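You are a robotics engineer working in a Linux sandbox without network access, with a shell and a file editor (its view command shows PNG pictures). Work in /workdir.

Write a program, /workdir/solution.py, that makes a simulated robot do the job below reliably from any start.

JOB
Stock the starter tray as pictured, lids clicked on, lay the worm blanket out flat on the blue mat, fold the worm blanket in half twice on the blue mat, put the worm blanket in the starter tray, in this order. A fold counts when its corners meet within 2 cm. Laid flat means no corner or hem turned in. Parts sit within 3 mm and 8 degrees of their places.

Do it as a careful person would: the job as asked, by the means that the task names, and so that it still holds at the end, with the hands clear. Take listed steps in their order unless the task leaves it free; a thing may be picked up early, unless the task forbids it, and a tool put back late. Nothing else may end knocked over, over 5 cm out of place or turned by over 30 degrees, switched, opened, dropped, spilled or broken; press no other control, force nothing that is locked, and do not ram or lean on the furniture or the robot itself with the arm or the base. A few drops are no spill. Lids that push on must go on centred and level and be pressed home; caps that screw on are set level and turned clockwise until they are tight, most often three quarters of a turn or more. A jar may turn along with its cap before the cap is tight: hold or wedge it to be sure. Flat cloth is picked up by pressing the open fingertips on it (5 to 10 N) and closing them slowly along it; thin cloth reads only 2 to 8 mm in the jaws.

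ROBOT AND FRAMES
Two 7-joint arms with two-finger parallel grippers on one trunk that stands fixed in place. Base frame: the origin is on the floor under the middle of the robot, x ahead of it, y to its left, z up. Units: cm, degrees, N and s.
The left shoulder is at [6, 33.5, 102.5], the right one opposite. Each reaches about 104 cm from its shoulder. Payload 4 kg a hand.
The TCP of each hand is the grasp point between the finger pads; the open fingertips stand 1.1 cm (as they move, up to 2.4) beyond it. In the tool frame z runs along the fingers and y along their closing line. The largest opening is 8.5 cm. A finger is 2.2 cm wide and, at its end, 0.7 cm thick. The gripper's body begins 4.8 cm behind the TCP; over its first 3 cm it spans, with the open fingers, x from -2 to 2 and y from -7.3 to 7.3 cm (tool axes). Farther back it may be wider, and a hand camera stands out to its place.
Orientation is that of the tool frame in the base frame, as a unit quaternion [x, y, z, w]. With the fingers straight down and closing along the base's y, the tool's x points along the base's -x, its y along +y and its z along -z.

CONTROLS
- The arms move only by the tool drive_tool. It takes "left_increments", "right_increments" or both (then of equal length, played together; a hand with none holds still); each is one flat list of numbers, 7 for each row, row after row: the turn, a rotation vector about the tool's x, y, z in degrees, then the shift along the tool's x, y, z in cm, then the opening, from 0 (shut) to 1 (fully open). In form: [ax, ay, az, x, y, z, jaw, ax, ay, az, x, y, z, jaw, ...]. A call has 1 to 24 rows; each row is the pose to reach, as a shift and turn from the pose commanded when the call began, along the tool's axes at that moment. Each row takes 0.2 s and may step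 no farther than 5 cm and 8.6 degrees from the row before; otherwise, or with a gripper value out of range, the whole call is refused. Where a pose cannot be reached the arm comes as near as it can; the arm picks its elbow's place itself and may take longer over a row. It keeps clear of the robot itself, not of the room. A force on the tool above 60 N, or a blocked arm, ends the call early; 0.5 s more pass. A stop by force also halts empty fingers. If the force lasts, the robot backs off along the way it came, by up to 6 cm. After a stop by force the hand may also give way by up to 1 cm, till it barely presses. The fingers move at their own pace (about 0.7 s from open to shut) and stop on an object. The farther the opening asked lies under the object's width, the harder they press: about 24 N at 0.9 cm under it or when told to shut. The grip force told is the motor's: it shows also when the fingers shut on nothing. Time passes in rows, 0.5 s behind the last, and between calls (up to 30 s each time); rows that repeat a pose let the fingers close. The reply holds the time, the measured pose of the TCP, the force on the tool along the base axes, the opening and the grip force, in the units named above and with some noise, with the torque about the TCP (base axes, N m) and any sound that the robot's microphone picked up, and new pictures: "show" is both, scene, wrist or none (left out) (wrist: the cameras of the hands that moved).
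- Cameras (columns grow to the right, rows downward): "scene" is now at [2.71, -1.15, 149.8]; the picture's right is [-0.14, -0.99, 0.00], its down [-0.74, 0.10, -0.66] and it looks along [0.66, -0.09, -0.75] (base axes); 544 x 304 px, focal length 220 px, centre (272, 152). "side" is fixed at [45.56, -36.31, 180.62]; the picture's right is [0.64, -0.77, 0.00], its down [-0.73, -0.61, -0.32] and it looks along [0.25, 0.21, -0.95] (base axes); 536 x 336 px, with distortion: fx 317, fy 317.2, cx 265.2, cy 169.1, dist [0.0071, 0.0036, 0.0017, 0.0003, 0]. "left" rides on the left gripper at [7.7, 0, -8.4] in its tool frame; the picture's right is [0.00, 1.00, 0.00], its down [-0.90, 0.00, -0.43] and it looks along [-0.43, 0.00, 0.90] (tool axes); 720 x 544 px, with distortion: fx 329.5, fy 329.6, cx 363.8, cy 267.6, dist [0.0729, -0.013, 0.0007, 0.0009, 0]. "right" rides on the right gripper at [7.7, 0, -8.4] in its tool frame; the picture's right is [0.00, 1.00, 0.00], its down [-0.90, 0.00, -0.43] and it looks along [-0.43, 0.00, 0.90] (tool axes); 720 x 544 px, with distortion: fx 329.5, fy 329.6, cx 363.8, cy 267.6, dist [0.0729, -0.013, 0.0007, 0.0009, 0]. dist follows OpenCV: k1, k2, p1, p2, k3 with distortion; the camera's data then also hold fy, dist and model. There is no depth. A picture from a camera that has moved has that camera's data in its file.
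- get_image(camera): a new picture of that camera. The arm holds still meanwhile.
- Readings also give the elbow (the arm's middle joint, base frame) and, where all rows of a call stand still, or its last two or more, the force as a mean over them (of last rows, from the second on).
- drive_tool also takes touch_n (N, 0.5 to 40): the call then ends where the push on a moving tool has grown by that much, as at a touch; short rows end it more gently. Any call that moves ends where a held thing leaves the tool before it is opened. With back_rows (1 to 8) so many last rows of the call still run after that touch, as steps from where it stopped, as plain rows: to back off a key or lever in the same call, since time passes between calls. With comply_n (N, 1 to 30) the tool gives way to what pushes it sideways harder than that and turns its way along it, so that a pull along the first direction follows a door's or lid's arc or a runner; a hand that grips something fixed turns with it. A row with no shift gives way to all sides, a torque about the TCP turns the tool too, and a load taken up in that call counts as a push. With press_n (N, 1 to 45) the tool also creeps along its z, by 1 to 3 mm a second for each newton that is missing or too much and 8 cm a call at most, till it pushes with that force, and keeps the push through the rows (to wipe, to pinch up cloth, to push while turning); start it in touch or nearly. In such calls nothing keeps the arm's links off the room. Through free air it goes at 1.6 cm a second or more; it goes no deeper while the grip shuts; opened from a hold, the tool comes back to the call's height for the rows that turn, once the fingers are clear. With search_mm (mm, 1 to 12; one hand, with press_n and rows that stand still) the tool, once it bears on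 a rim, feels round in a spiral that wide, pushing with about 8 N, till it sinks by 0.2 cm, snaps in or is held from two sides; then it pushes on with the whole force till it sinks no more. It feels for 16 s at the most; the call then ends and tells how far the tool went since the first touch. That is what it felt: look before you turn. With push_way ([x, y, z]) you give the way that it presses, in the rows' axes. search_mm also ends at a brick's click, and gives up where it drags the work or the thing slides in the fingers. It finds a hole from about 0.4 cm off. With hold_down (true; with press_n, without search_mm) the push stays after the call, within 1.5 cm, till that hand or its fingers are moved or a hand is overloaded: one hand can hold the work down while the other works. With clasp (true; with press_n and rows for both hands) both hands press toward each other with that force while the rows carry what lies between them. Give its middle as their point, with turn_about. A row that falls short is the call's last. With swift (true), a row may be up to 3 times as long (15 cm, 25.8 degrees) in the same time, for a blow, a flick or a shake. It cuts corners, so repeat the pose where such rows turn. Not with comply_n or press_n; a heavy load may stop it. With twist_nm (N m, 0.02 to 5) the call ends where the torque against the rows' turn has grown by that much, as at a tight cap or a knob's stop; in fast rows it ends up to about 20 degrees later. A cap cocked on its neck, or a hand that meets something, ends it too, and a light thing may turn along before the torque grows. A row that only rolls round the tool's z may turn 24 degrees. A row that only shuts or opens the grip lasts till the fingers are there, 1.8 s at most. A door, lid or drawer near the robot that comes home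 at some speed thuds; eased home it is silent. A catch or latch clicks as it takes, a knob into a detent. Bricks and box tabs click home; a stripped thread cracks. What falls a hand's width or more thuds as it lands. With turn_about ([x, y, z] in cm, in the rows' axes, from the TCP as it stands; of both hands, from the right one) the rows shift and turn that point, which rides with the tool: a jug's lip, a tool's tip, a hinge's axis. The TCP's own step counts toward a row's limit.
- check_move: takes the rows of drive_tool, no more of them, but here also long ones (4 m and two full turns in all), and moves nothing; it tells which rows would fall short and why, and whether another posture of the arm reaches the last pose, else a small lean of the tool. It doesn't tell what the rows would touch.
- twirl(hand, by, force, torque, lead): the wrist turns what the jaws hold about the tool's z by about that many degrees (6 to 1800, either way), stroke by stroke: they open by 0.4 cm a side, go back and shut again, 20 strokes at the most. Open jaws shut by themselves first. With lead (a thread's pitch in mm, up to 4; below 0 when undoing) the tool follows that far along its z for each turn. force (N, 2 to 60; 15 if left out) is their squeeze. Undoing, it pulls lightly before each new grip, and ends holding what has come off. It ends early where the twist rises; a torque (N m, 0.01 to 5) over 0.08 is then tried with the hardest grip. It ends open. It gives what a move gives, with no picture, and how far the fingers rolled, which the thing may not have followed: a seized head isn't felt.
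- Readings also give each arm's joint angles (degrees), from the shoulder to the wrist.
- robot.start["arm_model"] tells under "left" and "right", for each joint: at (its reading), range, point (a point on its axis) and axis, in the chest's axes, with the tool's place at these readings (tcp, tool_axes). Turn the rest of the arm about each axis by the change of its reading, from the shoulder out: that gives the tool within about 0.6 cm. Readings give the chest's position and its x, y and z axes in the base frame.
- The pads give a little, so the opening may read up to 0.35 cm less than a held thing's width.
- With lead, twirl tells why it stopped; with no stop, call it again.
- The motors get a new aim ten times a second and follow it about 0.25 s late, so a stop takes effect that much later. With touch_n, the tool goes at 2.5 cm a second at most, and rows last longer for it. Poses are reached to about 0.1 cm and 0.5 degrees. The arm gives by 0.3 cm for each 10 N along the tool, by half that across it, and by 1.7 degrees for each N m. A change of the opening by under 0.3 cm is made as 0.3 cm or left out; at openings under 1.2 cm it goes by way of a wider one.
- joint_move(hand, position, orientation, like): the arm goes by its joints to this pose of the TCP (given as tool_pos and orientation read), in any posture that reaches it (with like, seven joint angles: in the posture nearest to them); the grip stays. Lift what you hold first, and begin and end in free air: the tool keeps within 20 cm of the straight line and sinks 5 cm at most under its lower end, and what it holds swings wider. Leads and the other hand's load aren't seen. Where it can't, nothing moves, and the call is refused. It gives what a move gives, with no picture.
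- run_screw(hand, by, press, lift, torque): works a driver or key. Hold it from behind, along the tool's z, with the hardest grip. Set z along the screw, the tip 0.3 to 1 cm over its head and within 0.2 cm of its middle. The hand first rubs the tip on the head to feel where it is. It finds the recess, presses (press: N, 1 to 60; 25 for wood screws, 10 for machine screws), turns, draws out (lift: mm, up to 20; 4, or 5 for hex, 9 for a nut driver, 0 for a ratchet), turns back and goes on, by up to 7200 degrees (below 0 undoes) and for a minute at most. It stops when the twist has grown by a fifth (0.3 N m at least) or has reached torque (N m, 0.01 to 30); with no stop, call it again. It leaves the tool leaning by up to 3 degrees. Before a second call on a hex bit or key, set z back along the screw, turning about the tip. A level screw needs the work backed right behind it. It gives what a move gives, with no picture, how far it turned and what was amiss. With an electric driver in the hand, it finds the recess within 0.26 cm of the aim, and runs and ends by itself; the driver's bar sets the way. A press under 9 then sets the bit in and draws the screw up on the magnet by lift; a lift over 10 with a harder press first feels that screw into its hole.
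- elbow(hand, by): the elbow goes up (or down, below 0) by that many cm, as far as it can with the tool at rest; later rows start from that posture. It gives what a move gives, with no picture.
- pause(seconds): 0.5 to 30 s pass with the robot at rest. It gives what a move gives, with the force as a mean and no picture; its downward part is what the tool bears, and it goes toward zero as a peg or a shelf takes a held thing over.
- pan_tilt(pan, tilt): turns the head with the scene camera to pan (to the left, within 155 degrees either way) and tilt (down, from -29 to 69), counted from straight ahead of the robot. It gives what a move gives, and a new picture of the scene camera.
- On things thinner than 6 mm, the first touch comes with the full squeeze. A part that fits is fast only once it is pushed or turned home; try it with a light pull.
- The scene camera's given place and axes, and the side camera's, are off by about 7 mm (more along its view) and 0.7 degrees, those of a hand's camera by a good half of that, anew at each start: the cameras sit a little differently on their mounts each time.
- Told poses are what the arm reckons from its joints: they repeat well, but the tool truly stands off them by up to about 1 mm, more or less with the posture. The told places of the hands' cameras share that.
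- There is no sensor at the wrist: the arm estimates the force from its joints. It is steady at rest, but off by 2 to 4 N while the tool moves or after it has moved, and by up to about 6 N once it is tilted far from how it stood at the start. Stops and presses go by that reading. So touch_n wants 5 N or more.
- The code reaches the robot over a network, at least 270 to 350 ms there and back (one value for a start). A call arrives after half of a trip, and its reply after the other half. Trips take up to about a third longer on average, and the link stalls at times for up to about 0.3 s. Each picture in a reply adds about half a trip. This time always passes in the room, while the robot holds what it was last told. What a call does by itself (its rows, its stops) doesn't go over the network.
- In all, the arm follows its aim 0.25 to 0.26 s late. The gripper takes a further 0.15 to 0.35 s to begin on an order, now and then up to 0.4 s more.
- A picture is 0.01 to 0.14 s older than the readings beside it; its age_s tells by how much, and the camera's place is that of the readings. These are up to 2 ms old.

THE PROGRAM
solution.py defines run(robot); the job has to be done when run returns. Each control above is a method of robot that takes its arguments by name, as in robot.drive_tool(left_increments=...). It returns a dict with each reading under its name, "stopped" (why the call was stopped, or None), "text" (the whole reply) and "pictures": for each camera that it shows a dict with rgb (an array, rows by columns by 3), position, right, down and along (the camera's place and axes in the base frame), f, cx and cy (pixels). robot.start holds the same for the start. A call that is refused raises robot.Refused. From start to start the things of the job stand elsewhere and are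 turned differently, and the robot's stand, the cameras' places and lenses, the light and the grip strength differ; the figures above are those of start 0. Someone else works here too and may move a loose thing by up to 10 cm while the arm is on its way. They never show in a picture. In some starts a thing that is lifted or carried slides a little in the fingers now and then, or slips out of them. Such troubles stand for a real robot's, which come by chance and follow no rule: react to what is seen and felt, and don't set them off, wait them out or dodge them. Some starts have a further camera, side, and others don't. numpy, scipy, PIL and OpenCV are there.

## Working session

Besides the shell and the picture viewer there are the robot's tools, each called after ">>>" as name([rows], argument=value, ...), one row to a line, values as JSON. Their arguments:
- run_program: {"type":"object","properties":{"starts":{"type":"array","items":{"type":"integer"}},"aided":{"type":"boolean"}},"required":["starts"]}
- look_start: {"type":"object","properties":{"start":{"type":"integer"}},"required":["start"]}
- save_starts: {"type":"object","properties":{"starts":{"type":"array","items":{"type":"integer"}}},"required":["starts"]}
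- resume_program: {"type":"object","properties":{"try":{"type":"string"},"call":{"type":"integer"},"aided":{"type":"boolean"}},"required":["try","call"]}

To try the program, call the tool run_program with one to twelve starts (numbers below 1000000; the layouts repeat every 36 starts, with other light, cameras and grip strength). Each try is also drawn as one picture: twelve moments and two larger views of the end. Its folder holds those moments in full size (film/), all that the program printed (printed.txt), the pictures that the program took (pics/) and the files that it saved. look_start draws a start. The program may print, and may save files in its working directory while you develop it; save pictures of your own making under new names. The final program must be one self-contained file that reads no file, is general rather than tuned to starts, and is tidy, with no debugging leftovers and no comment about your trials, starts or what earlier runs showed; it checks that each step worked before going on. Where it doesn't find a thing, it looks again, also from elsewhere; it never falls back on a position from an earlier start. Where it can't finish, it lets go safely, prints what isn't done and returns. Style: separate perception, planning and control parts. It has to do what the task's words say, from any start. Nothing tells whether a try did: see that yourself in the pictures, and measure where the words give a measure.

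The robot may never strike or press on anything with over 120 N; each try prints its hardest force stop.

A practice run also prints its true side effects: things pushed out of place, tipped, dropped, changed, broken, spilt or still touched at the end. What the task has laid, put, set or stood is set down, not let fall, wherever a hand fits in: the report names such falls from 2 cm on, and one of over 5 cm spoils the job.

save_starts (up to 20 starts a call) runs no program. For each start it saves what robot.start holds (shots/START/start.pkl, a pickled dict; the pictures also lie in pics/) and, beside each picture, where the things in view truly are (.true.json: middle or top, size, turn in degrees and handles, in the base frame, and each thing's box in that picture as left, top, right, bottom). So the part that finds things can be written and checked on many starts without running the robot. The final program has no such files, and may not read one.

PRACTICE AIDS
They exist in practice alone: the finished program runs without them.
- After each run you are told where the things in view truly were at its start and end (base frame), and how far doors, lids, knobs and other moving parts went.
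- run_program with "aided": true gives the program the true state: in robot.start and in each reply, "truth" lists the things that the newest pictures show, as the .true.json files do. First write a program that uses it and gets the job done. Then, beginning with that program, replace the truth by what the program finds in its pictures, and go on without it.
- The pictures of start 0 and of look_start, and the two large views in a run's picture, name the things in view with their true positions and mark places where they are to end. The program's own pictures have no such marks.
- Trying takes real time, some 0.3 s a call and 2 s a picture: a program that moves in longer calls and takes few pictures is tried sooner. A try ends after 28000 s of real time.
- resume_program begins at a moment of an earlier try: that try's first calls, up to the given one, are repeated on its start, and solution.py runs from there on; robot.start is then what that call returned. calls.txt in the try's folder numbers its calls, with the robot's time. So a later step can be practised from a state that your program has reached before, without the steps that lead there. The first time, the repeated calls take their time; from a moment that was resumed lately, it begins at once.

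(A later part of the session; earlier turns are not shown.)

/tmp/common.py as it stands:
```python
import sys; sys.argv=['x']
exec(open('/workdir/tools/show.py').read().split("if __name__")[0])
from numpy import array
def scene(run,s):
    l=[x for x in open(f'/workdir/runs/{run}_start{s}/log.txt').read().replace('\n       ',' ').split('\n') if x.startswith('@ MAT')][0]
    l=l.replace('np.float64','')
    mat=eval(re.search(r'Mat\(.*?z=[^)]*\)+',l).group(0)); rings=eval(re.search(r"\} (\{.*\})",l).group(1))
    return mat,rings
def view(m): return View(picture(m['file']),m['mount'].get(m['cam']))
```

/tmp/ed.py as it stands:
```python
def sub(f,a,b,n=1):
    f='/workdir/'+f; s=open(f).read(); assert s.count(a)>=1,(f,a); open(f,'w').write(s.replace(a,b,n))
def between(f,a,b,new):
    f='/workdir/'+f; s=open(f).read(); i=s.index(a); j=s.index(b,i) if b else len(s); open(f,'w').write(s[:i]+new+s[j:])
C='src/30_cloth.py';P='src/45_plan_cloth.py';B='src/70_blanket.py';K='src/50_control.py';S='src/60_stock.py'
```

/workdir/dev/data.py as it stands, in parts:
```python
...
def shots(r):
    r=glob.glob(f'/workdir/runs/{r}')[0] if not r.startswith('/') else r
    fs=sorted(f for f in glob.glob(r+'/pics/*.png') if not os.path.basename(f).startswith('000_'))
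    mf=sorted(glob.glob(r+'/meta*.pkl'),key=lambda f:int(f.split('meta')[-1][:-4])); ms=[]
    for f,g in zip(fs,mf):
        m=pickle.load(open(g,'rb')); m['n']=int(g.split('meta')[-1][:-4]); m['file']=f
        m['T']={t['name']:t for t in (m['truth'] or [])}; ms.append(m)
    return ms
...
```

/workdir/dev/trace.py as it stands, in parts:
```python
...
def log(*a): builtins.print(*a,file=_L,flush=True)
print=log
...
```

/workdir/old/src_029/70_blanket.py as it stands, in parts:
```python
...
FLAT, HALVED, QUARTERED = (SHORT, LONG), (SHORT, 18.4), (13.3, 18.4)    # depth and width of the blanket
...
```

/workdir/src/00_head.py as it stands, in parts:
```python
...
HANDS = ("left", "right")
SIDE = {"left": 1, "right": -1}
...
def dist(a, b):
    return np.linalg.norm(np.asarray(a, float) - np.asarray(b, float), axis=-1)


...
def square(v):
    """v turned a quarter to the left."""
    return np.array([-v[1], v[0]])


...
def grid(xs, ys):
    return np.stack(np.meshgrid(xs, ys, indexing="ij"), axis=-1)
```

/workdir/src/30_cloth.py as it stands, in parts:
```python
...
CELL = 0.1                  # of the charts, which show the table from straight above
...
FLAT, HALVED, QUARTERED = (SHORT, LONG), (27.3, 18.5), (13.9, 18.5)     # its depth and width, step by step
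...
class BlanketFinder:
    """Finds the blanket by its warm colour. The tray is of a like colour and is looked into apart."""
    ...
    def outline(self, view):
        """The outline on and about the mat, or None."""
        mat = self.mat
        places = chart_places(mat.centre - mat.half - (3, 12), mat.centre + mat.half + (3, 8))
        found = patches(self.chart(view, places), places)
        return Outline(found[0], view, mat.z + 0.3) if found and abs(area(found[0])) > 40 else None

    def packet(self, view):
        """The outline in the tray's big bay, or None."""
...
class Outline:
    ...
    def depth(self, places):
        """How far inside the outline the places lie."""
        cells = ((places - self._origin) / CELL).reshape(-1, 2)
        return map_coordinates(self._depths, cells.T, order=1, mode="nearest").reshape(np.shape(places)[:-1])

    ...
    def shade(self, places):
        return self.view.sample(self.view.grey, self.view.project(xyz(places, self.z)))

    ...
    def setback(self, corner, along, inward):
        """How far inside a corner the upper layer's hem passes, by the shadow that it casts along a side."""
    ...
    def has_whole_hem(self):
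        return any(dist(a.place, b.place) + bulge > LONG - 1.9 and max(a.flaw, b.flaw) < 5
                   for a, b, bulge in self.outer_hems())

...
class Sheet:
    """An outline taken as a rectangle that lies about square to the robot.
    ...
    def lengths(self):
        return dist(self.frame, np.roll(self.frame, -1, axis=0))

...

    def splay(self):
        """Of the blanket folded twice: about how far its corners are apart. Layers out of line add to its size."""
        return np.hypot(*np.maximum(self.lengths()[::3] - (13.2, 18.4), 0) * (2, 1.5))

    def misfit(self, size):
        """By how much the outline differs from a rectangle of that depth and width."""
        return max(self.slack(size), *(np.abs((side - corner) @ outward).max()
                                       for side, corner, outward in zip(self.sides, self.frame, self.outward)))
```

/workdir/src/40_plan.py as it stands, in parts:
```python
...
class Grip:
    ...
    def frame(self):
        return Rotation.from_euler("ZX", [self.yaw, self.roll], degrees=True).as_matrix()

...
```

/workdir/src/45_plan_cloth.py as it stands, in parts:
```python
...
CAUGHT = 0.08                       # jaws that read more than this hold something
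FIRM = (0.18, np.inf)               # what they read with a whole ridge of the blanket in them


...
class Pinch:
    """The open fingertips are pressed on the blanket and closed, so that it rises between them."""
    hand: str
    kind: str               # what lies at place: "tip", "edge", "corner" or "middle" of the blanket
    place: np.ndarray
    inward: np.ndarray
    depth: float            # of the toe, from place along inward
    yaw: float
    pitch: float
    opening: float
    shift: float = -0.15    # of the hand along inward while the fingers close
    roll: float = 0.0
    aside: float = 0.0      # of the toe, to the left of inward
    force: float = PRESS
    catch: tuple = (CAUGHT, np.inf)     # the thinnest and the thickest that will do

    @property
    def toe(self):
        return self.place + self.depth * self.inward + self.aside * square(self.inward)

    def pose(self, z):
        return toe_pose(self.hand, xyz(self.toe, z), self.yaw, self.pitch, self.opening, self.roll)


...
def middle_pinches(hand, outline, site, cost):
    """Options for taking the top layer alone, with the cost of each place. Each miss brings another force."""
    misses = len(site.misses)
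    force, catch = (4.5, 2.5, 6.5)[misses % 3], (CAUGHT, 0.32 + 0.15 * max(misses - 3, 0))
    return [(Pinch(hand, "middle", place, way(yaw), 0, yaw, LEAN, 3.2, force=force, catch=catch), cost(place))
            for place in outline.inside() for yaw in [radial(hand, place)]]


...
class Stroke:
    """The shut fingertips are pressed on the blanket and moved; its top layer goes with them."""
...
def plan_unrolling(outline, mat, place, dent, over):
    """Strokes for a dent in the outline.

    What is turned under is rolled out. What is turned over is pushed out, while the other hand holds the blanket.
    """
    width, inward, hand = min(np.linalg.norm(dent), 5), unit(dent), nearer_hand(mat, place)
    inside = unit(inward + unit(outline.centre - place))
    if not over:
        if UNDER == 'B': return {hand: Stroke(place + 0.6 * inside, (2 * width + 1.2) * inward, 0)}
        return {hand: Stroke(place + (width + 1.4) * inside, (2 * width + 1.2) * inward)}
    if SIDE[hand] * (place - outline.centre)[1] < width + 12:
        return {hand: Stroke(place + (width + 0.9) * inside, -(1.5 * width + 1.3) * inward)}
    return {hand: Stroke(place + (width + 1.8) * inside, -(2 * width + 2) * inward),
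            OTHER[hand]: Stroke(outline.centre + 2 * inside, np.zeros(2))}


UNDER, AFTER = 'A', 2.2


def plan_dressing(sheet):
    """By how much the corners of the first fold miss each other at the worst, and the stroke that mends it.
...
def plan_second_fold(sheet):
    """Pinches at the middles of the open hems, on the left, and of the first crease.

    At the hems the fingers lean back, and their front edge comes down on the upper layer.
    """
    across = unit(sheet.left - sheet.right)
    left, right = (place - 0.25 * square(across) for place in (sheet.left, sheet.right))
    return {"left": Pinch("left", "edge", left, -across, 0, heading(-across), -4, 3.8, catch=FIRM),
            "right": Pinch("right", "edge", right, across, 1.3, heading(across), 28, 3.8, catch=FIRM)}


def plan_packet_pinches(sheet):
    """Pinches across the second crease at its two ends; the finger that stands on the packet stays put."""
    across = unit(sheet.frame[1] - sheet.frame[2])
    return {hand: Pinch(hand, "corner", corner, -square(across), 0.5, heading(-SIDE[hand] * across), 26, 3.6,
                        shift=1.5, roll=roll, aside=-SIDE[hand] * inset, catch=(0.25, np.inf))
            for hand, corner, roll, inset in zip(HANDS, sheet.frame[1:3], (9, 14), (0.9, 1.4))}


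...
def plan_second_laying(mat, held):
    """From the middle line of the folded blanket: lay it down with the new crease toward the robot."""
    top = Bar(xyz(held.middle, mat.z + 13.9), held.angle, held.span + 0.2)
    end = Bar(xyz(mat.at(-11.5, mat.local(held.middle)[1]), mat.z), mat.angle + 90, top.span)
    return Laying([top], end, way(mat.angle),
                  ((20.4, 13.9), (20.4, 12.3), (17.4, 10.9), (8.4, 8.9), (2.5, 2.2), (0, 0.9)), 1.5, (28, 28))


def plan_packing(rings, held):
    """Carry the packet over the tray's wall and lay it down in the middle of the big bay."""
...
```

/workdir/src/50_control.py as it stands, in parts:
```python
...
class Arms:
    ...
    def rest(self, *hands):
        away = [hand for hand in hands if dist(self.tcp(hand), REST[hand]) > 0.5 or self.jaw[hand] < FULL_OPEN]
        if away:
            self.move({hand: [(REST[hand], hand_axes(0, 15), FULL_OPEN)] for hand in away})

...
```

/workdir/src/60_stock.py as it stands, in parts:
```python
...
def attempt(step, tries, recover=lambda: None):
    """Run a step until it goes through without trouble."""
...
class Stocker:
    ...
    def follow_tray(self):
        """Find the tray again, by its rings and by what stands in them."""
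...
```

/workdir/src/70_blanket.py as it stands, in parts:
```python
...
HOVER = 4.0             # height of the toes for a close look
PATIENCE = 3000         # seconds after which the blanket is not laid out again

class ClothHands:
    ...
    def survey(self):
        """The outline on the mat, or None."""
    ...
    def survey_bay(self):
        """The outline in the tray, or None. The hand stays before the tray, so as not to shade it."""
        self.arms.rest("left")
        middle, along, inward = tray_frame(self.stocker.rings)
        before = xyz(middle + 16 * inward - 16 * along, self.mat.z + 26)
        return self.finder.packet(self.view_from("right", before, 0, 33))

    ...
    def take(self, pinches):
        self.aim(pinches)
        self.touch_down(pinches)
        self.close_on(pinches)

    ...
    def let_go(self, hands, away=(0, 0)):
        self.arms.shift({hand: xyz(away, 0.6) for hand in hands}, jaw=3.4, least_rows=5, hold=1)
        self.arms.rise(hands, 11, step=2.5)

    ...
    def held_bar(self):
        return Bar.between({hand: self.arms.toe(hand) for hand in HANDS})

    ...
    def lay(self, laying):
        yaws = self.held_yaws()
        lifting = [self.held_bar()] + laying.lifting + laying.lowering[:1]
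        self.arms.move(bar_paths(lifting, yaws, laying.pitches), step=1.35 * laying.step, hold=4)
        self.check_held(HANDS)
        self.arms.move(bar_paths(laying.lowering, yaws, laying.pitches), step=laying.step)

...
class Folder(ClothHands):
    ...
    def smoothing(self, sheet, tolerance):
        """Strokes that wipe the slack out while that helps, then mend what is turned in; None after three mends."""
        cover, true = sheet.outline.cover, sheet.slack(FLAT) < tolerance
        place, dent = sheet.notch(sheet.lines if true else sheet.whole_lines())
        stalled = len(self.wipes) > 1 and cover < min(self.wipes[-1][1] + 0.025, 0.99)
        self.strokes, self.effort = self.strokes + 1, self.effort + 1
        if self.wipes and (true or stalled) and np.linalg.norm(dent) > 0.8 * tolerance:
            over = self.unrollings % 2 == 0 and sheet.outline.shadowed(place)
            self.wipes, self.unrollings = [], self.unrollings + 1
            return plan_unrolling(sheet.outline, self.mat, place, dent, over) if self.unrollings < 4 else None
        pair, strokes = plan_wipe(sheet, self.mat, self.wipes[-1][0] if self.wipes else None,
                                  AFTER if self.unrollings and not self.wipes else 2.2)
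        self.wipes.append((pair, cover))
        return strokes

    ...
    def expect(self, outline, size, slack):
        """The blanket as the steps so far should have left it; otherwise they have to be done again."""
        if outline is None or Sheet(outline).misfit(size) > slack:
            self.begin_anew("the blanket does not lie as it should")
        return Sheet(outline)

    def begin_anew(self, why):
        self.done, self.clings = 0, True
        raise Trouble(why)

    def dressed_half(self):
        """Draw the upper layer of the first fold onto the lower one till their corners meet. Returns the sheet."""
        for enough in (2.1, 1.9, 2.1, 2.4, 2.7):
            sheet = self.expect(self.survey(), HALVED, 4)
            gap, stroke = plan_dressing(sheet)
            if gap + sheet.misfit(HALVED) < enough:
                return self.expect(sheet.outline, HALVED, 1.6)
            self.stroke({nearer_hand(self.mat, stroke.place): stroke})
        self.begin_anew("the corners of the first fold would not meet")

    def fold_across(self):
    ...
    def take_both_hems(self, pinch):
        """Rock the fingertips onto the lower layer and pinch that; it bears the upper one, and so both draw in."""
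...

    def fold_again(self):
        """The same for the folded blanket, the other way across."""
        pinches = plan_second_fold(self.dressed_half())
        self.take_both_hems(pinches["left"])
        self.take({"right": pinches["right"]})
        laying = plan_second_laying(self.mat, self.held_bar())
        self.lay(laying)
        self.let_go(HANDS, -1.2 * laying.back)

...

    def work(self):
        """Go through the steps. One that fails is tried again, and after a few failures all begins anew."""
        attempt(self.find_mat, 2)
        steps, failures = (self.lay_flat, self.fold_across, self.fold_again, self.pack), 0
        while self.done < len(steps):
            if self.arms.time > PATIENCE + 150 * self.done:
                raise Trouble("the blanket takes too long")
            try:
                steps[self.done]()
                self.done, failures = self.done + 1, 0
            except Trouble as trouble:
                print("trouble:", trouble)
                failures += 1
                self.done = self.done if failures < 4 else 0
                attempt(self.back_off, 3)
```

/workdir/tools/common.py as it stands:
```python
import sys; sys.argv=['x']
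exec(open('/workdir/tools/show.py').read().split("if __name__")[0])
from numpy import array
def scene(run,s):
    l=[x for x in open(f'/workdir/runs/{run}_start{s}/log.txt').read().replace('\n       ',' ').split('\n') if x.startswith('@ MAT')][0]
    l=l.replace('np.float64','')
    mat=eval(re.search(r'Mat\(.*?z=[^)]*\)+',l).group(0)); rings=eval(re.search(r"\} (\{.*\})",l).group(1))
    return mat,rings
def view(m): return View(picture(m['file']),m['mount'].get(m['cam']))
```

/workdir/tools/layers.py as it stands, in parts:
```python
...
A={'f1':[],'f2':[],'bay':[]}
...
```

```bash
cd /workdir; cp -r src old/src_035; cat > tools/packfit.py <<'E'
import sys,glob,pickle
exec(open('/workdir/tools/common.py').read())
out=[]
for run in ('030','031','035'):
  for d in sorted(glob.glob(f'runs/{run}_start*')):
    s=d.split('start')[1]
    try: mat,rings=scene(run,s)
    except Exception: continue
    F=BlanketFinder(mat,rings); prev=None
    for m in shots(f'{run}_start{s}'):
        if not m['who'].startswith('survey'): continue
        b=m['T'].get('worm blanket')
        if not b: continue
        c=np.array(b['own_corners']); sp=max(dist(p[:2],q[:2]) for p in c for q in c)
        bay=m['who'].startswith('survey_bay')
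        if sp>6 or bay!=(c[0,1]<-12) or (prev is not None and np.abs(c-prev).max()<0.35): continue
        prev=c; v=view(m); o=F.packet(v) if bay else F.outline(v)
        if o is None or not 0.2<o.cover<0.33: continue
        sh=Sheet(o)
        if sh.misfit(QUARTERED)>3.5: continue
        out.append((s,m['n'],bay,sp,c,sh))
pickle.dump([(s,n,bay,sp,c) for s,n,bay,sp,c,sh in out],open('/tmp/pk.pkl','wb'))
for s,n,bay,sp,c,sh in sorted(out,key=lambda r:(r[2],r[3])):
    o=sh.outline; k=sh.frame[0]; far,left=sh.outward[3],sh.outward[0]
    P=k-grid(np.arange(0,6,CELL),np.arange(0,6,CELL))@[far,left]; S=cv2.GaussianBlur(o.shade(P),(0,0),1); ins=o.depth(P)>0.6
    ruff=(np.percentile(S[ins],99)-np.percentile(S[ins],1))
    g=np.hypot(*np.gradient(S))[ins]
    sb=(o.setback(k,-left,-far),o.setback(k,-far,-left))
    loc=(c[:,:2]-k)@np.array([far,left]).T
    print(s,n,'bay' if bay else 'mat','T%.1f'%sp,'dx%.1f dy%.1f'%tuple(np.ptp(loc,axis=0)),'z%.1f'%np.ptp(c[:,2]),'| s%.1f'%sh.splay(),'m%.1f'%sh.misfit(QUARTERED),'L',np.round(sh.lengths(),1),'n%.1f'%dist(o.points,k).min(),'r%.2f g%.3f'%(ruff,np.percentile(g,98)),'sb%.1f %.1f'%sb)
E
python tools/packfit.py
```

```text
49 207 mat T1.1 dx1.0 dy0.9 z0.8 | s0.8 m0.4 L [13.5 18.4 13.7 18.8] n0.0 r0.14 g0.020 sb0.0 0.8
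86 294 mat T1.1 dx1.1 dy0.5 z0.9 | s1.7 m0.3 L [14.  18.3 13.9 18.6] n0.3 r0.08 g0.011 sb0.0 0.0
89 159 mat T1.3 dx0.9 dy1.1 z1.3 | s0.8 m1.0 L [13.3 18.4 14.1 18.9] n1.0 r0.17 g0.017 sb0.0 1.2
42 308 mat T1.3 dx1.1 dy1.0 z1.3 | s1.3 m0.4 L [13.8 18.4 13.9 18.9] n0.1 r0.18 g0.029 sb0.0 1.0
93 128 mat T1.3 dx1.3 dy0.3 z0.5 | s1.0 m0.3 L [13.7 18.7 13.9 18.5] n0.3 r0.10 g0.017 sb0.0 0.0
85 133 mat T1.4 dx1.4 dy0.4 z1.2 | s1.2 m0.6 L [13.8 19.  13.6 18.6] n0.3 r0.10 g0.011 sb0.0 0.4
46 399 mat T1.5 dx1.4 dy1.0 z0.9 | s4.0 m1.4 L [15.1 18.1 13.8 19.2] n0.7 r0.10 g0.014 sb1.4 0.3
45 291 mat T1.5 dx1.5 dy0.9 z0.7 | s1.1 m1.1 L [13.6 17.8 13.8 19. ] n0.7 r0.13 g0.017 sb0.0 0.0
95 237 mat T1.5 dx1.5 dy0.9 z2.6 | s2.1 m0.7 L [14.2 18.3 13.2 18.9] n0.3 r0.13 g0.019 sb0.0 0.6
58 173 mat T1.6 dx1.6 dy0.8 z1.3 | s2.1 m0.8 L [14.2 18.8 13.4 18.6] n0.2 r0.14 g0.018 sb0.0 0.7
95 247 mat T1.6 dx1.4 dy0.9 z1.2 | s2.0 m0.7 L [14.2 17.9 13.3 18.5] n0.2 r0.13 g0.015 sb0.0 0.0
45 539 mat T1.7 dx0.9 dy1.6 z1.1 | s3.3 m2.1 L [13.6 17.6 14.8 20.6] n0.7 r0.13 g0.020 sb0.8 0.0
43 466 mat T1.7 dx1.5 dy1.1 z0.8 | s1.6 m1.0 L [14.  19.2 13.2 18.4] n0.2 r0.14 g0.025 sb0.0 0.9
36 458 mat T1.7 dx1.5 dy1.0 z0.8 | s2.2 m1.0 L [14.2 18.5 13.4 18.9] n1.3 r0.17 g0.032 sb0.0 1.1
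84 372 mat T1.8 dx1.7 dy0.5 z1.7 | s1.0 m0.3 L [13.6 18.8 14.1 18.6] n0.1 r0.12 g0.015 sb0.0 0.1
36 464 mat T1.8 dx1.7 dy1.1 z0.6 | s1.0 m0.5 L [13.6 18.4 13.8 18.8] n0.6 r0.08 g0.012 sb0.0 0.2
88 267 mat T1.8 dx1.1 dy1.4 z0.6 | s2.5 m1.2 L [14.  18.2 13.7 19.7] n0.2 r0.07 g0.011 sb0.0 0.0
44 358 mat T1.8 dx1.3 dy1.4 z1.0 | s0.7 m1.0 L [13.  18.5 14.2 18.8] n1.2 r0.09 g0.014 sb0.0 0.0
87 290 mat T1.8 dx1.4 dy1.6 z1.0 | s1.9 m0.9 L [13.8 18.5 14.1 19.4] n0.1 r0.16 g0.030 sb0.0 0.9
37 416 mat T1.9 dx1.9 dy0.6 z1.0 | s2.9 m1.5 L [14.6 18.5 14.3 18.6] n0.2 r0.16 g0.032 sb1.3 0.3
94 153 mat T1.9 dx1.5 dy1.3 z0.8 | s2.0 m0.9 L [13.8 18.  13.9 19.4] n0.4 r0.10 g0.025 sb0.0 0.3
90 253 mat T2.0 dx1.9 dy1.1 z2.6 | s1.5 m0.5 L [13.9 18.4 14.1 18.6] n0.5 r0.12 g0.020 sb0.0 0.6
84 362 mat T2.0 dx1.8 dy0.9 z2.0 | s0.9 m0.3 L [13.6 18.7 14.1 18.7] n0.0 r0.15 g0.018 sb0.0 0.3
92 207 mat T2.0 dx0.8 dy1.9 z1.8 | s1.8 m0.6 L [13.9 18.5 14.1 19.1] n0.1 r0.18 g0.038 sb0.3 1.6
46 405 mat T2.1 dx2.0 dy1.1 z0.5 | s2.0 m0.6 L [14.1 18.4 13.5 19. ] n0.6 r0.07 g0.009 sb0.6 0.0
91 345 mat T2.1 dx2.1 dy1.4 z1.0 | s3.1 m1.3 L [14.4 18.2 13.9 19.7] n1.1 r0.18 g0.037 sb1.3 0.8
93 309 mat T2.2 dx1.7 dy1.4 z1.6 | s1.9 m1.5 L [12.9 18.4 14.1 19.6] n1.4 r0.17 g0.034 sb0.0 0.4
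93 319 mat T2.2 dx1.7 dy1.5 z1.2 | s2.2 m1.7 L [13.  18.2 14.2 19.8] n1.5 r0.14 g0.028 sb0.8 0.5
39 471 mat T2.3 dx1.8 dy1.4 z1.2 | s3.0 m1.1 L [14.4 19.2 13.6 19.6] n0.6 r0.13 g0.025 sb0.5 0.4
39 465 mat T2.3 dx1.6 dy1.9 z1.3 | s3.7 m1.8 L [14.6 19.2 13.7 20. ] n0.8 r0.18 g0.031 sb0.6 1.7
90 263 mat T2.4 dx2.2 dy1.2 z1.6 | s1.7 m0.5 L [14.1 18.4 14.1 18.6] n0.4 r0.10 g0.010 sb0.0 0.0
92 175 mat T2.4 dx0.9 dy2.4 z1.8 | s2.1 m0.5 L [14.2 18.5 14.3 18.8] n0.2 r0.17 g0.029 sb0.0 2.0
38 468 mat T2.5 dx2.4 dy1.6 z1.1 | s4.6 m1.8 L [15.4 18.3 13.9 19.1] n1.5 r0.17 g0.032 sb3.2 0.9
90 339 mat T2.6 dx2.2 dy2.2 z1.8 | s5.4 m3.0 L [15.9 19.3 12.4 18.7] n0.5 r0.27 g0.041 sb1.3 4.3
90 281 mat T2.6 dx2.4 dy1.2 z1.5 | s0.6 m1.7 L [13.2 19.  13.7 18.8] n0.5 r0.14 g0.010 sb0.0 0.1
95 265 mat T2.7 dx2.7 dy0.5 z1.3 | s2.7 m1.4 L [14.6 19.2 13.4 18.3] n0.2 r0.14 g0.015 sb0.0 0.0
37 422 mat T2.8 dx2.8 dy0.6 z0.7 | s3.0 m1.1 L [14.7 18.6 13.9 18.5] n0.1 r0.15 g0.023 sb0.8 0.3
38 474 mat T3.0 dx3.0 dy1.3 z0.9 | s1.9 m1.0 L [14.  18.5 14.3 19. ] n0.5 r0.08 g0.015 sb0.0 0.3
95 302 mat T3.0 dx3.0 dy1.1 z1.5 | s2.7 m1.5 L [14.5 19.  14.6 17.3] n0.2 r0.11 g0.021 sb0.3 0.0
95 287 mat T3.1 dx3.1 dy0.7 z1.4 | s1.9 m1.6 L [14.2 19.  14.7 17. ] n0.1 r0.11 g0.016 sb0.0 0.2
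59 136 mat T3.3 dx2.2 dy2.6 z0.1 | s3.4 m2.3 L [13.8 17.  14.9 20.6] n0.3 r0.14 g0.012 sb0.0 0.0
41 488 mat T3.4 dx2.8 dy2.7 z0.8 | s3.9 m2.4 L [13.9 17.8 13.3 20.9] n2.4 r0.22 g0.038 sb0.0 2.9
56 196 mat T3.4 dx3.3 dy1.0 z1.6 | s3.7 m1.5 L [15.  18.6 14.5 18.4] n0.2 r0.12 g0.025 sb1.7 0.0
41 494 mat T3.6 dx2.3 dy3.0 z0.7 | s1.9 m1.2 L [14.2 18.7 13.5 17.9] n0.2 r0.14 g0.018 sb0.0 0.0
44 344 mat T3.8 dx2.9 dy3.1 z1.2 | s4.5 m2.5 L [14.4 17.5 13.7 20.9] n2.6 r0.09 g0.020 sb1.9 0.0
57 293 mat T4.1 dx3.8 dy2.0 z1.4 | s5.4 m1.9 L [15.8 18.2 13.5 19. ] n2.0 r0.24 g0.046 sb2.8 0.9
48 238 mat T4.2 dx3.2 dy3.2 z0.6 | s5.3 m3.4 L [15.2 18.  13.9 20.6] n2.9 r0.15 g0.025 sb2.5 0.0
54 382 mat T4.3 dx3.0 dy4.2 z0.9 | s4.3 m1.9 L [15.1 17.9 13.3 19.7] n2.0 r0.20 g0.045 sb1.9 0.9
42 323 bay T0.9 dx0.8 dy0.7 z1.7 | s5.4 m2.6 L [15.9 18.9 16.3 18.4] n0.3 r0.12 g0.021 sb0.0 0.4
58 190 bay T0.9 dx0.8 dy0.7 z1.3 | s1.2 m2.0 L [13.8 18.6 13.3 18.5] n0.2 r0.08 g0.014 sb0.0 0.4
89 184 bay T0.9 dx0.8 dy0.7 z1.5 | s0.6 m0.5 L [13.4 18.6 14.  18.6] n0.3 r0.09 g0.012 sb0.0 0.4
93 153 bay T1.2 dx1.2 dy0.3 z0.5 | s1.0 m0.7 L [13.6 18.3 13.7 18.6] n0.7 r0.12 g0.009 sb0.0 0.7
87 315 bay T1.2 dx1.0 dy1.0 z1.0 | s1.2 m0.7 L [13.6 18.4 13.6 19. ] n0.1 r0.15 g0.015 sb0.0 0.1
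94 178 bay T1.2 dx1.0 dy0.8 z1.1 | s1.7 m0.6 L [13.9 18.4 13.7 19. ] n0.5 r0.08 g0.012 sb0.5 0.6
46 426 bay T1.4 dx1.3 dy1.1 z0.9 | s2.1 m1.9 L [14.2 18.4 15.8 18.6] n0.3 r0.11 g0.021 sb1.3 0.0
46 438 bay T1.4 dx1.3 dy1.0 z0.7 | s4.4 m1.9 L [15.4 18.4 15.8 18.6] n0.3 r0.08 g0.011 sb0.4 0.0
38 489 bay T1.4 dx1.2 dy0.9 z1.7 | s8.0 m3.4 L [17.2 18.8 16.7 18.9] n0.1 r0.07 g0.010 sb0.5 0.4
46 420 bay T1.5 dx1.4 dy0.6 z0.7 | s5.7 m2.5 L [16.  18.4 15.8 18.5] n0.3 r0.07 g0.010 sb0.0 0.4
42 341 bay T1.5 dx1.4 dy0.9 z1.2 | s1.9 m0.9 L [14.1 18.6 14.4 18.7] n0.4 r0.15 g0.026 sb0.9 0.4
36 479 bay T1.6 dx1.1 dy1.4 z0.6 | s5.1 m3.2 L [15.8 20.5 16.1 17.8] n0.5 r0.16 g0.031 sb0.1 0.9
86 319 bay T1.6 dx1.6 dy0.2 z1.0 | s1.2 m0.6 L [13.8 18.5 13.7 18.4] n0.0 r0.19 g0.028 sb0.2 0.4
43 481 bay T1.6 dx0.5 dy1.5 z0.8 | s6.2 m3.1 L [16.3 19.6 15.7 18.1] n0.3 r0.21 g0.043 sb0.3 1.2
49 224 bay T1.6 dx1.6 dy0.9 z0.7 | s0.3 m0.6 L [13.3 18.5 13.9 18.4] n0.0 r0.13 g0.016 sb0.0 0.4
45 306 bay T1.6 dx1.6 dy1.1 z0.7 | s3.7 m2.2 L [15.  17.9 15.6 18.5] n0.3 r0.16 g0.016 sb0.5 0.0
38 495 bay T1.7 dx0.9 dy1.6 z2.1 | s1.3 m1.0 L [13.7 18.3 14.9 19. ] n0.5 r0.18 g0.031 sb0.4 0.3
42 335 bay T1.8 dx1.7 dy1.2 z1.3 | s1.2 m0.8 L [13.8 18.4 14.3 18.7] n0.3 r0.16 g0.034 sb1.3 0.7
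42 329 bay T1.9 dx1.1 dy1.9 z1.5 | s5.5 m2.5 L [15.8 18.2 14.8 19.3] n0.4 r0.14 g0.032 sb0.2 1.6
44 373 bay T1.9 dx1.4 dy1.7 z1.3 | s7.0 m2.7 L [16.5 17.8 16.2 20. ] n2.2 r0.20 g0.046 sb2.1 0.6
44 385 bay T2.1 dx1.3 dy1.8 z0.8 | s6.6 m2.6 L [16.4 17.9 15.3 19.6] n1.9 r0.21 g0.041 sb1.7 0.5
44 379 bay T2.2 dx1.9 dy1.7 z1.2 | s6.3 m2.3 L [16.2 17.8 15.2 19.6] n1.9 r0.23 g0.045 sb2.4 0.0
37 443 bay T2.7 dx2.7 dy0.3 z1.6 | s3.4 m1.2 L [14.9 18.6 15.1 18.1] n0.2 r0.11 g0.022 sb2.2 0.0
56 213 bay T2.7 dx2.7 dy0.4 z1.7 | s2.7 m1.4 L [14.5 18.4 14.  18.6] n0.6 r0.16 g0.020 sb1.7 0.8
84 387 bay T2.9 dx2.7 dy1.1 z1.4 | s2.2 m1.3 L [14.3 18.6 13.7 18.3] n0.0 r0.43 g0.059 sb0.7 4.4
37 437 bay T3.1 dx3.0 dy0.9 z1.8 | s6.8 m2.7 L [16.6 18.2 16.1 18.7] n0.3 r0.12 g0.020 sb2.0 0.0
37 449 bay T3.5 dx3.5 dy0.4 z0.9 | s8.1 m3.4 L [17.3 18.9 14.9 18.1] n0.3 r0.14 g0.026 sb1.6 0.2
41 509 bay T5.4 dx0.6 dy5.4 z0.2 | s4.2 m3.3 L [15.3 19.4 16.4 19. ] n1.2 r0.11 g0.013 sb0.0 0.8
```

```bash
cd /workdir; python tools/foot.py 035 2>&1 | cut -c1-200 | tail -22; cat > /tmp/d.py <<'E'
import sys; sys.argv=['x','030,031,035']
import io,contextlib
with contextlib.redirect_stdout(io.StringIO()): exec(open('/workdir/tools/layers.py').read())
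for key in('f2','bay'):
    V=np.array(A[key]); sp=lambda v:max(np.linalg.norm(a[:2]-b[:2]) for a in v for b in v)
    V=np.array([v for v in V if sp(v)<2.6]); print(key,len(V))
    for dy in(-0.1,0,0.1,0.2):
        print(dy,[ '%.2f'%np.mean([sp(v+np.outer([1,1,-1,-1],[dx,dy,0])) for v in V]) for dx in(0,0.1,0.15,0.2,0.25,0.3,0.4)])
E
python /tmp/d.py
```

```text
035_start84 c332 hem [15.19, 14.33, 15.05] moved 0.9 y [-0.7, -2.4, -1.0, -0.4, -2.6, -2.9, -1.9, -1.9] z [76.87, 76.94] draw(nl,nu,fl,fu) [1.7, 1.9, -1.8, -2.2] ['0.23'] ['25.2'] => 2.0
035_start84 c339 hem [15.05, 14.33] moved 0.7 y [-0.3, -2.5, -2.8, -1.7, -1.8] z [76.87, 76.94] draw(nl,nu,fl,fu) [1.7, 1.7, -1.8, -2.0] ['0.23'] ['25.2'] => 2.0
035_start85 c104 hem [15.0, 14.56, 14.86] moved 0.4 y [-0.8, -2.2, -1.1, -0.4, -2.3, -1.3, -1.3] z [76.73, 76.81] draw(nl,nu,fl,fu) [1.9, 2.1, -1.6, -1.9] ['0.32'] ['24.6'] => 1.4
035_start85 c111 hem [14.86, 14.64] moved 0.2 y [-0.2, -2.2, -1.2, -1.2] z [76.73, 76.81] draw(nl,nu,fl,fu) [1.9, 2.1, -1.6, -1.9] ['0.32'] ['24.6'] => 1.4
035_start86 c272 hem [14.94, 14.66] moved 0.3 y [-0.7, -2.4, -1.2, -1.2] z [76.79, 76.87] draw(nl,nu,fl,fu) [1.8, 2.2, -1.3, -1.6] ['0.51'] ['25.7'] => 1.1
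035_start87 c140 hem [14.5, 14.16] moved 0.3 y [-0.7, -2.3, -1.3, -1.3] z [76.83, 76.98] draw(nl,nu,fl,fu) [1.3, 1.6, -2.4, -2.1] ['0.27'] ['24.7'] => 24.4
035_start87 c268 hem [14.88, 14.46] moved 0.4 y [-0.7, -2.4, -1.3, -1.3] z [76.78, 76.86] draw(nl,nu,fl,fu) [1.7, 1.8, -1.4, -1.2] ['0.27'] ['25.1'] => 1.8
035_start88 c245 hem [15.25, 14.79] moved 0.5 y [-0.7, -2.3, -1.3, -1.3] z [76.85, 76.94] draw(nl,nu,fl,fu) [2.3, 2.0, -1.4, -1.7] ['0.33'] ['25.4'] => 1.8
035_start88 c422 hem [14.77, 14.31] moved 0.5 y [-0.7, -2.3, -1.3, -1.4] z [76.84, 76.97] draw(nl,nu,fl,fu) [1.9, 1.7, -1.4, -1.2] ['0.26'] ['25.5'] => 
035_start89 c130 hem [14.98, 14.42, 14.86] moved 0.6 y [-0.7, -2.4, -0.9, -0.4, -2.5, -1.4, -1.5] z [76.89, 77.02] draw(nl,nu,fl,fu) [2.3, 1.9, -2.8, -1.9] ['0.32'] ['24.1'] => 1.3
035_start89 c137 hem [14.86, 14.4] moved 0.5 y [-0.3, -2.3, -1.2, -1.3] z [76.89, 77.02] draw(nl,nu,fl,fu) [2.3, 2.0, -2.8, -1.9] ['0.32'] ['24.1'] => 1.3
035_start90 c231 hem [14.87, 14.43] moved 0.4 y [-0.7, -2.3, -1.3, -1.3] z [76.76, 76.9] draw(nl,nu,fl,fu) [1.6, 1.7, -1.4, -1.2] ['0.37'] ['25.6'] => 2.0
035_start91 c316 hem [14.98, 14.56, 14.8] moved 0.4 y [-0.7, -2.2, -1.1, -0.5, -2.6, -1.5, -1.5] z [76.76, 76.94] draw(nl,nu,fl,fu) [1.9, 2.3, -1.4, -1.2] ['0.29'] ['24.9'] => 2.1
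035_start91 c323 hem [14.8, 14.58] moved 0.2 y [-0.3, -2.4, -1.3, -1.3] z [76.76, 76.94] draw(nl,nu,fl,fu) [2.2, 2.4, -1.4, -1.4] ['0.29'] ['24.9'] => 2.1
035_start92 c152 hem [14.85, 14.57] moved 0.3 y [-0.7, -2.3, -1.2, -1.2, -1.2] z [77.04, 77.03] draw(nl,nu,fl,fu) [2.3, 2.7, -1.1, -1.2] ['0.26'] ['25.3'] => 2.4
035_start92 c365 hem [14.81, 14.43] moved 0.4 y [-0.7, -2.4, -1.3, -1.3] z [76.95, 77.04] draw(nl,nu,fl,fu) [1.8, 1.6, -1.2, -1.1] ['0.49'] ['25.7'] => 
035_start93 c106 hem [14.7, 14.44] moved 0.3 y [-0.7, -2.4, -1.3, -1.3] z [76.87, 76.99] draw(nl,nu,fl,fu) [2.0, 1.7, -1.6, -1.6] ['0.32'] ['25.4'] => 1.3
035_start93 c279 hem [15.03, 14.49, 15.01] moved 0.5 y [-0.7, -2.2, -0.9, -0.4, -2.2, -2.6, -1.6, -1.6] z [76.85, 77.03] draw(nl,nu,fl,fu) [3.3, 2.3, -1.9, -1.4] ['0.26'] ['24.7'] => 2.2
035_start93 c286 hem [15.01, 14.53] moved 0.5 y [-0.3, -2.2, -2.6, -1.6, -1.6] z [76.85, 77.03] draw(nl,nu,fl,fu) [3.3, 2.8, -1.9, -1.5] ['0.26'] ['24.7'] => 2.2
035_start94 c131 hem [14.21, 14.15] moved 0.1 y [-0.7, -2.4, -1.2, -1.4] z [76.81, 76.89] draw(nl,nu,fl,fu) [1.6, 1.6, -1.4, -1.4] ['0.56'] ['25.6'] => 1.9
035_start94 c360 hem [15.99, 15.85] moved 0.1 y [-0.7, -2.5, -1.3, -1.5] z [76.82, 76.98] draw(nl,nu,fl,fu) [1.5, 1.8, -1.5, -1.4] [] [] => 
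035_start95 c215 hem [15.04, 14.68] moved 0.4 y [-0.7, -2.4, -1.3, -1.3] z [76.78, 76.9] draw(nl,nu,fl,fu) [1.8, 2.0, -1.2, -1.2] ['0.4'] ['25.0'] => 1.5
f2 24
-0.1 ['1.78', '1.69', '1.66', '1.65', '1.65', '1.66', '1.70']
0 ['1.74', '1.65', '1.63', '1.62', '1.63', '1.65', '1.70']
0.1 ['1.72', '1.64', '1.62', '1.62', '1.63', '1.65', '1.71']
0.2 ['1.73', '1.65', '1.64', '1.63', '1.65', '1.68', '1.75']
bay 14
-0.1 ['1.39', '1.30', '1.29', '1.30', '1.33', '1.36', '1.47']
0 ['1.37', '1.29', '1.28', '1.29', '1.32', '1.36', '1.47']
0.1 ['1.40', '1.33', '1.32', '1.32', '1.35', '1.40', '1.52']
0.2 ['1.45', '1.39', '1.37', '1.38', '1.42', '1.47', '1.59']
```

```bash
cd /workdir; cat > tools/resp.py <<'E'
import sys,re,glob,numpy as np
R=[]
for d in sorted(glob.glob('runs/03[015]_start*')):
    L=open(d+'/log.txt').read().split('\n'); cur=None; n=0
    for l in L:
        if l.startswith('@ SEEN') and 'mis' in l:
            mis=float(re.search(r'mis \[(.*?),',l).group(1)); cov=float(re.search(r'cover (\S+)',l).group(1))
            if cur and cur['m1'] is None: cur['m1']=mis
        if l.startswith('@ STROKE') and cur:
            cur['s']+='u' if 'unroll' in l else 'w'
        if l.startswith(('@ FOLD_ACROSS','@ SPREAD','@ OPEN_UP')):
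            t=int(l.split()[2][1:])
            if cur: cur['end']=l.split()[1][:4]; cur['dt']=t-cur['t']; R.append(cur); prev=cur['s']
            cur=None
            if 'SPREAD' in l: n+=1; cur=dict(d=d[-2:],t=t,cov=cov,mis=mis,s='',m1=None,n=n,prev=prev if n>1 else '')
            else: n=0
for name,f in(('first',lambda r:r['n']==1),('second, unwiped',lambda r:r['n']>1 and not r['prev']),('after strokes',lambda r:r['n']>1 and r['prev'])):
    S=[r for r in R if f(r)]; print(name,len(S),'flat',sum(r['end']=='FOLD' for r in S),'without unroll',sum(r['end']=='FOLD' and 'u' not in r['s'] for r in S),'stroked',sum(bool(r['s']) for r in S),'mean dt %.0f'%np.mean([r['dt'] for r in S]))
print([(r['d'],r['mis'],r['s'],r['end']) for r in R if r['n']>1 and r['prev']])
print([(r['m1'],r['s'],r['end'][0]) for r in sorted(R,key=lambda r:r['m1'] or 0) if r['s']])
E
python tools/resp.py
```

```text
first 65 flat 16 without unroll 7 stroked 26 mean dt 100
second, unwiped 40 flat 19 without unroll 10 stroked 33 mean dt 136
after strokes 25 flat 13 without unroll 7 stroked 17 mean dt 113
[('36', 6.8, 'wwuwwuww', 'FOLD'), ('37', 5.4, 'wwwwu', 'FOLD'), ('39', 2.4, 'wuwuwuwuwu', 'SPRE'), ('39', 2.5, 'w', 'FOLD'), ('40', 4.5, '', 'OPEN'), ('40', 1.1, '', 'SPRE'), ('41', 3.7, 'wwwwwwwuww', 'SPRE'), ('41', 2.2, 'w', 'FOLD'), ('45', 1.2, 'wwuw', 'FOLD'), ('45', 5.0, 'wuwuw', 'FOLD'), ('47', 2.7, '', 'OPEN'), ('48', 1.3, 'ww', 'FOLD'), ('50', 2.8, '', 'SPRE'), ('52', 1.1, '', 'SPRE'), ('52', 2.1, 'wuwuwuwuwuwuw', 'SPRE'), ('52', 2.0, 'wuwuwuwuwuwuw', 'SPRE'), ('54', 6.0, 'wwuwwuwwuwuw', 'FOLD'), ('56', 1.8, 'ww', 'FOLD'), ('59', 2.0, '', 'SPRE'), ('85', 9.4, '', 'OPEN'), ('86', 1.5, 'www', 'FOLD'), ('88', 2.2, 'wuwuw', 'FOLD'), ('89', 0.8, 'w', 'FOLD'), ('90', 1.5, '', 'SPRE'), ('92', 1.6, 'w',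 'FOLD')]
[(1.1, 'w', 'F'), (1.5, 'w', 'F'), (1.7, 'w', 'F'), (1.8, 'w', 'F'), (1.8, 'w', 'F'), (1.9, 'ww', 'F'), (2.0, 'w', 'F'), (2.0, 'wuwuwuwuwu', 'S'), (2.0, 'wuwuwuwuwuwuw', 'S'), (2.2, 'w', 'F'), (2.2, 'w', 'F'), (2.3, 'wuw', 'F'), (2.4, 'wuwuwuwuwuwuw', 'S'), (2.4, 'w', 'F'), (2.6, 'w', 'F'), (2.6, 'wuw', 'F'), (2.7, 'ww', 'F'), (2.7, 'wuwuw', 'F'), (2.8, 'wwuw', 'F'), (2.8, 'wu', 'S'), (2.8, 'wuw', 'F'), (2.8, 'wwuw', 'F'), (2.9, 'wwuwwuww', 'F'), (3.0, 'wwuwuwuwuw', 'S'), (3.0, 'wuwuwuwuwuwuw', 'S'), (3.0, 'wuwuwwuwuwwuw', 'S'), (3.1, 'wwuwwuwwuwuwu', 'S'), (3.1, 'ww', 'F'), (3.2, 'w', 'F'), (3.3, 'wuww', 'F'), (3.3, 'w', 'F'), (3.4, 'wwww', 'F'), (3.4, 'ww', 'F'), (3.5, 'wwuwuwuw', 'F'), (3.5, 'wwuwwuwwuwuw', 'F'), (3.5, 'wuwwuwwwuw', 'S'), (3.6, 'www', 'F'), (3.7, 'wwuwuw', 'F'), (3.8, 'wuwuw', 'F'), (3.8, 'wuwwuwuw', 'S'), (3.8, 'ww', 'F'), (3.9, 'wwwwu', 'F'), (3.9, 'wwwuwwww', 'F'), (4.0, 'ww', 'F'), (4.1, 'wwwwwwwwww', 'S'), (4.1, 'wwwwuwuwuw', 'S'), (4.2, 'wwwwwwwwww', 'S'), (4.2, 'w', 'F'), (4.2, 'wwuwuwuw', 'S'), (4.4, 'wuw', 'F'), (4.5, 'wwwwuw', 'F'), (4.5, 'wwwwuwuwwu', 'S'), (4.6, 'wwwwwwwuww', 'S'), (4.6, 'wwwwwwwuww', 'S'), (4.7, 'wwuwwww', 'F'), (4.7, 'wwuw', 'F'), (4.7, 'ww', 'F'), (4.9, 'wwuww', 'F'), (4.9, 'wwuwwwwuwwwuw', 'F'), (5.0, 'wwuwuwuwuwuwu', 'S'), (5.0, 'wwwwuwuwwuwuw', 'S'), (5.1, 'wwuwuwuw', 'S'), (5.2, 'wwwuwwuwuw', 'F'), (5.3, 'wwuwuwu', 'F'), (5.3, 'wwwuwwuwwwuww', 'O'), (5.3, 'ww', 'F'), (5.4, 'wwwwwwwwu', 'S'), (5.6, 'wwwwwuwwwu', 'S'), (5.6, 'wwuwwuwwwuwwu', 'S'), (5.8, 'wwuwwwuwwwuww', 'S'), (5.8, 'wwwuwwwwuwwwuw', 'S'), (6.1, 'wwuwwuw', 'F'), (6.9, 'wwwwuwwuwwuww', 'S'), (7.0, 'www', 'F'), (7.2, 'wwu', 'O'), (7.3, 'wwwwuwuw', 'F')]
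```

```bash
cd /workdir; cat >> tools/grips.py <<'E'
print('----')
D=collections.defaultdict(list)
for x in R: D[x['d']].append(x)
for d,S in D.items():
    T=[x for x in S if x['w']<0.155]
    if T: print(d,'gmax',max(x['g'] for x in S),'n',len(S),[(x['w'],x['step'][:6],'SLIP' if x['slip'] else '') for x in T])
E
python tools/grips.py 030,031,035 | sed -n '/----/,$p'
```

```text
----
030_start39 gmax 45 n 25 [(0.13, 'spread', '')]
030_start41 gmax 24 n 18 [(0.13, 'spread', '')]
030_start42 gmax 37 n 18 [(0.14, 'spread', '')]
030_start44 gmax 28 n 25 [(0.12, 'spread', '')]
030_start45 gmax 24 n 29 [(0.12, 'spread', ''), (0.12, 'spread', '')]
030_start47 gmax 31 n 20 [(0.15, 'spread', ''), (0.12, 'spread', ''), (0.12, 'spread', 'SLIP')]
031_start48 gmax 22 n 20 [(0.12, 'spread', ''), (0.12, 'open_u', 'SLIP')]
031_start49 gmax 38 n 25 [(0.15, 'spread', ''), (0.15, 'take_t', ''), (0.12, 'take_t', 'SLIP')]
031_start52 gmax 35 n 13 [(0.14, 'spread', ''), (0.14, 'spread', ''), (0.14, 'spread', '')]
031_start53 gmax 28 n 19 [(0.12, 'spread', '')]
031_start55 gmax 35 n 17 [(0.12, 'take_t', '')]
031_start58 gmax 42 n 20 [(0.14, 'take_t', 'SLIP')]
035_start85 gmax 29 n 18 [(0.13, 'spread', 'SLIP'), (0.13, 'spread', 'SLIP')]
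035_start87 gmax 38 n 24 [(0.15, 'take_t', '')]
035_start95 gmax 45 n 24 [(0.11, 'spread', 'SLIP'), (0.15, 'spread', '')]
```

```bash
cd /workdir; cat > /tmp/e1.py <<'E'
exec(open('/tmp/ed.py').read())
sub(P,"""        if UNDER == 'B': return {hand: Stroke(place + 0.6 * inside, (2 * width + 1.2) * inward, 0)}
""","")
sub(P,"""UNDER, AFTER = 'A', 2.2


""","")
sub(B,"AFTER if self.unrollings and not self.wipes else 2.2","1.0 if self.unrollings and not self.wipes else 2.2")
sub(P,"place - 0.25 * square(across)","place - 0.42 * square(across)")
sub(P,"""FIRM = (0.18, np.inf)               # what they read with a whole ridge of the blanket in them
""","""SAFE = 0.135                        # with less than this in them, it may slip out
FIRM = (0.18, np.inf)               # what they read with a whole ridge of the blanket in them
""")
sub(P,"catch: tuple = (CAUGHT, np.inf)     # the thinnest","catch: tuple = (SAFE, np.inf)       # the thinnest")
sub(P,"(CAUGHT, 0.32 + 0.15","(SAFE, 0.32 + 0.15")
sub(P,'''    """Pinches across the second crease at its two ends; the finger that stands on the packet stays put."""
''','''    """Pinches across the second crease at its two ends; the finger that stands on the packet stays put.

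    On the left the layers are loose, and the jaws have to hold them all.
    """
''')
sub(P,"""aside=-SIDE[hand] * inset, catch=(0.25, np.inf))
            for hand, corner, roll, inset in zip(HANDS, sheet.frame[1:3], (9, 14), (0.9, 1.4))}""",
"""aside=-SIDE[hand] * inset, catch=(least, np.inf))
            for hand, corner, roll, inset, least in zip(HANDS, sheet.frame[1:3], (9, 14), (0.9, 1.4), (0.22, SAFE))}""")
between(C,"    def splay(self):","    def misfit(self, size):",'''    def splay(self):
        """Of the blanket folded twice: about how far its corners are apart.

        Layers that stick out add to its size, and a top layer that falls short shows its hems.
        """
        excess = np.maximum(self.lengths()[::3] - (13.2, 18.4), 0) * (2, 1.5)
        short = [self.outline.setback(self.frame[0], *ways) for ways in permutations(-self.outward[::3])]
        return max(np.hypot(*excess), 1.1 * np.hypot(*short))

''')
sub(B,"""            return plan_unrolling(sheet.outline, self.mat, place, dent, over) if self.unrollings < 4 else None
""","""            if self.unrollings > 3 or np.linalg.norm(dent) > 3.6 and sheet.outline.has_whole_hem():
                return None
            return plan_unrolling(sheet.outline, self.mat, place, dent, over)
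""")
sub(B,"then mend what is turned in; None after three mends.","then mend what is turned in; None if that is no use.")
sub(B,"""                return self.expect(sheet.outline, HALVED, 1.6)
""","""                return self.expect(sheet.outline, HALVED, 1.6)
            if gap < 0.3:
                break
""")
between(B,"    def fold_again(self):","    def work(self):",'''    def lay_packet(self):
        laying = plan_second_laying(self.mat, self.held_bar())
        self.lay(laying)
        self.let_go(HANDS, -1.2 * laying.back)

    def fold_again(self):
        """The same for the folded blanket, the other way across."""
        pinches = plan_second_fold(self.dressed_half())
        self.take_both_hems(pinches["left"])
        attempt(lambda: self.take({"right": pinches["right"]}), 3)
        self.lay_packet()

    def neat_packet(self):
        """Hang the packet by its crease and lay it down again till its corners meet. Returns the sheet."""
        for worst in (3.8, 3.0, 0):
            sheet = self.expect(self.survey(), QUARTERED, 2.4 * self.leeway)
            if sheet.splay() < MEET * self.leeway:
                return sheet
            if sheet.splay() > worst:
                break
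            self.take(plan_packet_pinches(sheet))
            self.lay_packet()
        self.begin_anew("the corners of the second fold would not meet")

    def pack(self):
        self.arms.rest("left")
        self.stocker.follow_tray()
        self.take(plan_packet_pinches(self.neat_packet()))
        laying = plan_packing(self.stocker.rings, self.held_bar())
        self.lay(laying)
        self.let_go(HANDS, -0.8 * laying.back)
        if self.expect(self.survey_bay(), QUARTERED, 2.4 * self.leeway).splay() > MEET * self.leeway:
            self.begin_anew("the corners have come apart in the tray")

''')
sub(B,"PATIENCE = 3000 ","MEET = 2.0              # how far apart the corners of a fold may be\nPATIENCE = 3000 ")
E
python /tmp/e1.py; sed -n 1,8p src/70_blanket.py; grep -n "def attempt" -A14 src/*.py | cut -d- -f3- | head -20; grep -n "def follow_tray" -A22 src/60_stock.py | cut -d- -f2-
```

```text
# ======================================================================== the job: the blanket

HOVER = 4.0             # height of the toes for a close look
MEET = 2.0              # how far apart the corners of a fold may be
PATIENCE = 3000         # seconds after which the blanket is not laid out again


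class ClothHands:
src/60_stock.py:7:def attempt(step, tries, recover=lambda: None):
    """Run a step until it goes through without trouble."""
    for left in reversed(range(tries)):
        try:
            return step()
        except Trouble as trouble:
            print("trouble:", trouble)
            recover()
            if not left:
                raise


class Stocker:
    """Puts the containers in their rings and the lids on them, with the right hand."""

55:    def follow_tray(self):
        """Find the tray again, by its rings and by what stands in them."""
        for spot in self.TRAY_VIEWS:
            view, seen = self.view_from(*spot, FULL_OPEN), {}
            for colour, ring in self.rings.items():
                level = self.filled[colour] - 1
                shape, up = (KIT[colour][level], seat_height(colour, level)) if level >= 0 else (RING, 0)
                foot, score = sweep(view, shape, colour, ring[2] + up, np.repeat(ring[:2], 2) + [-11, 11, -11, 11])
                if score > 0.15:
                    seen[colour] = foot - up * UP
            rings = refit(self.rings, seen)
            if rings:
                self.rings = rings
                return
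        raise Trouble("the tray was not found again")

    def seated_parts(self):
        return [(ring, 2.0, KIT[colour][0].height + 0.6) for colour, ring in self.rings.items() if self.filled[colour]]

    def floor(self, places):
        """Height of what a loose part rests on at these places."""
        middle, along, inward = tray_frame(self.rings)
        inside = (np.abs((places - middle - 13.3 * inward) @ np.array([along, inward]).T) < (10.75, 16.5)).all(axis=-1)
```

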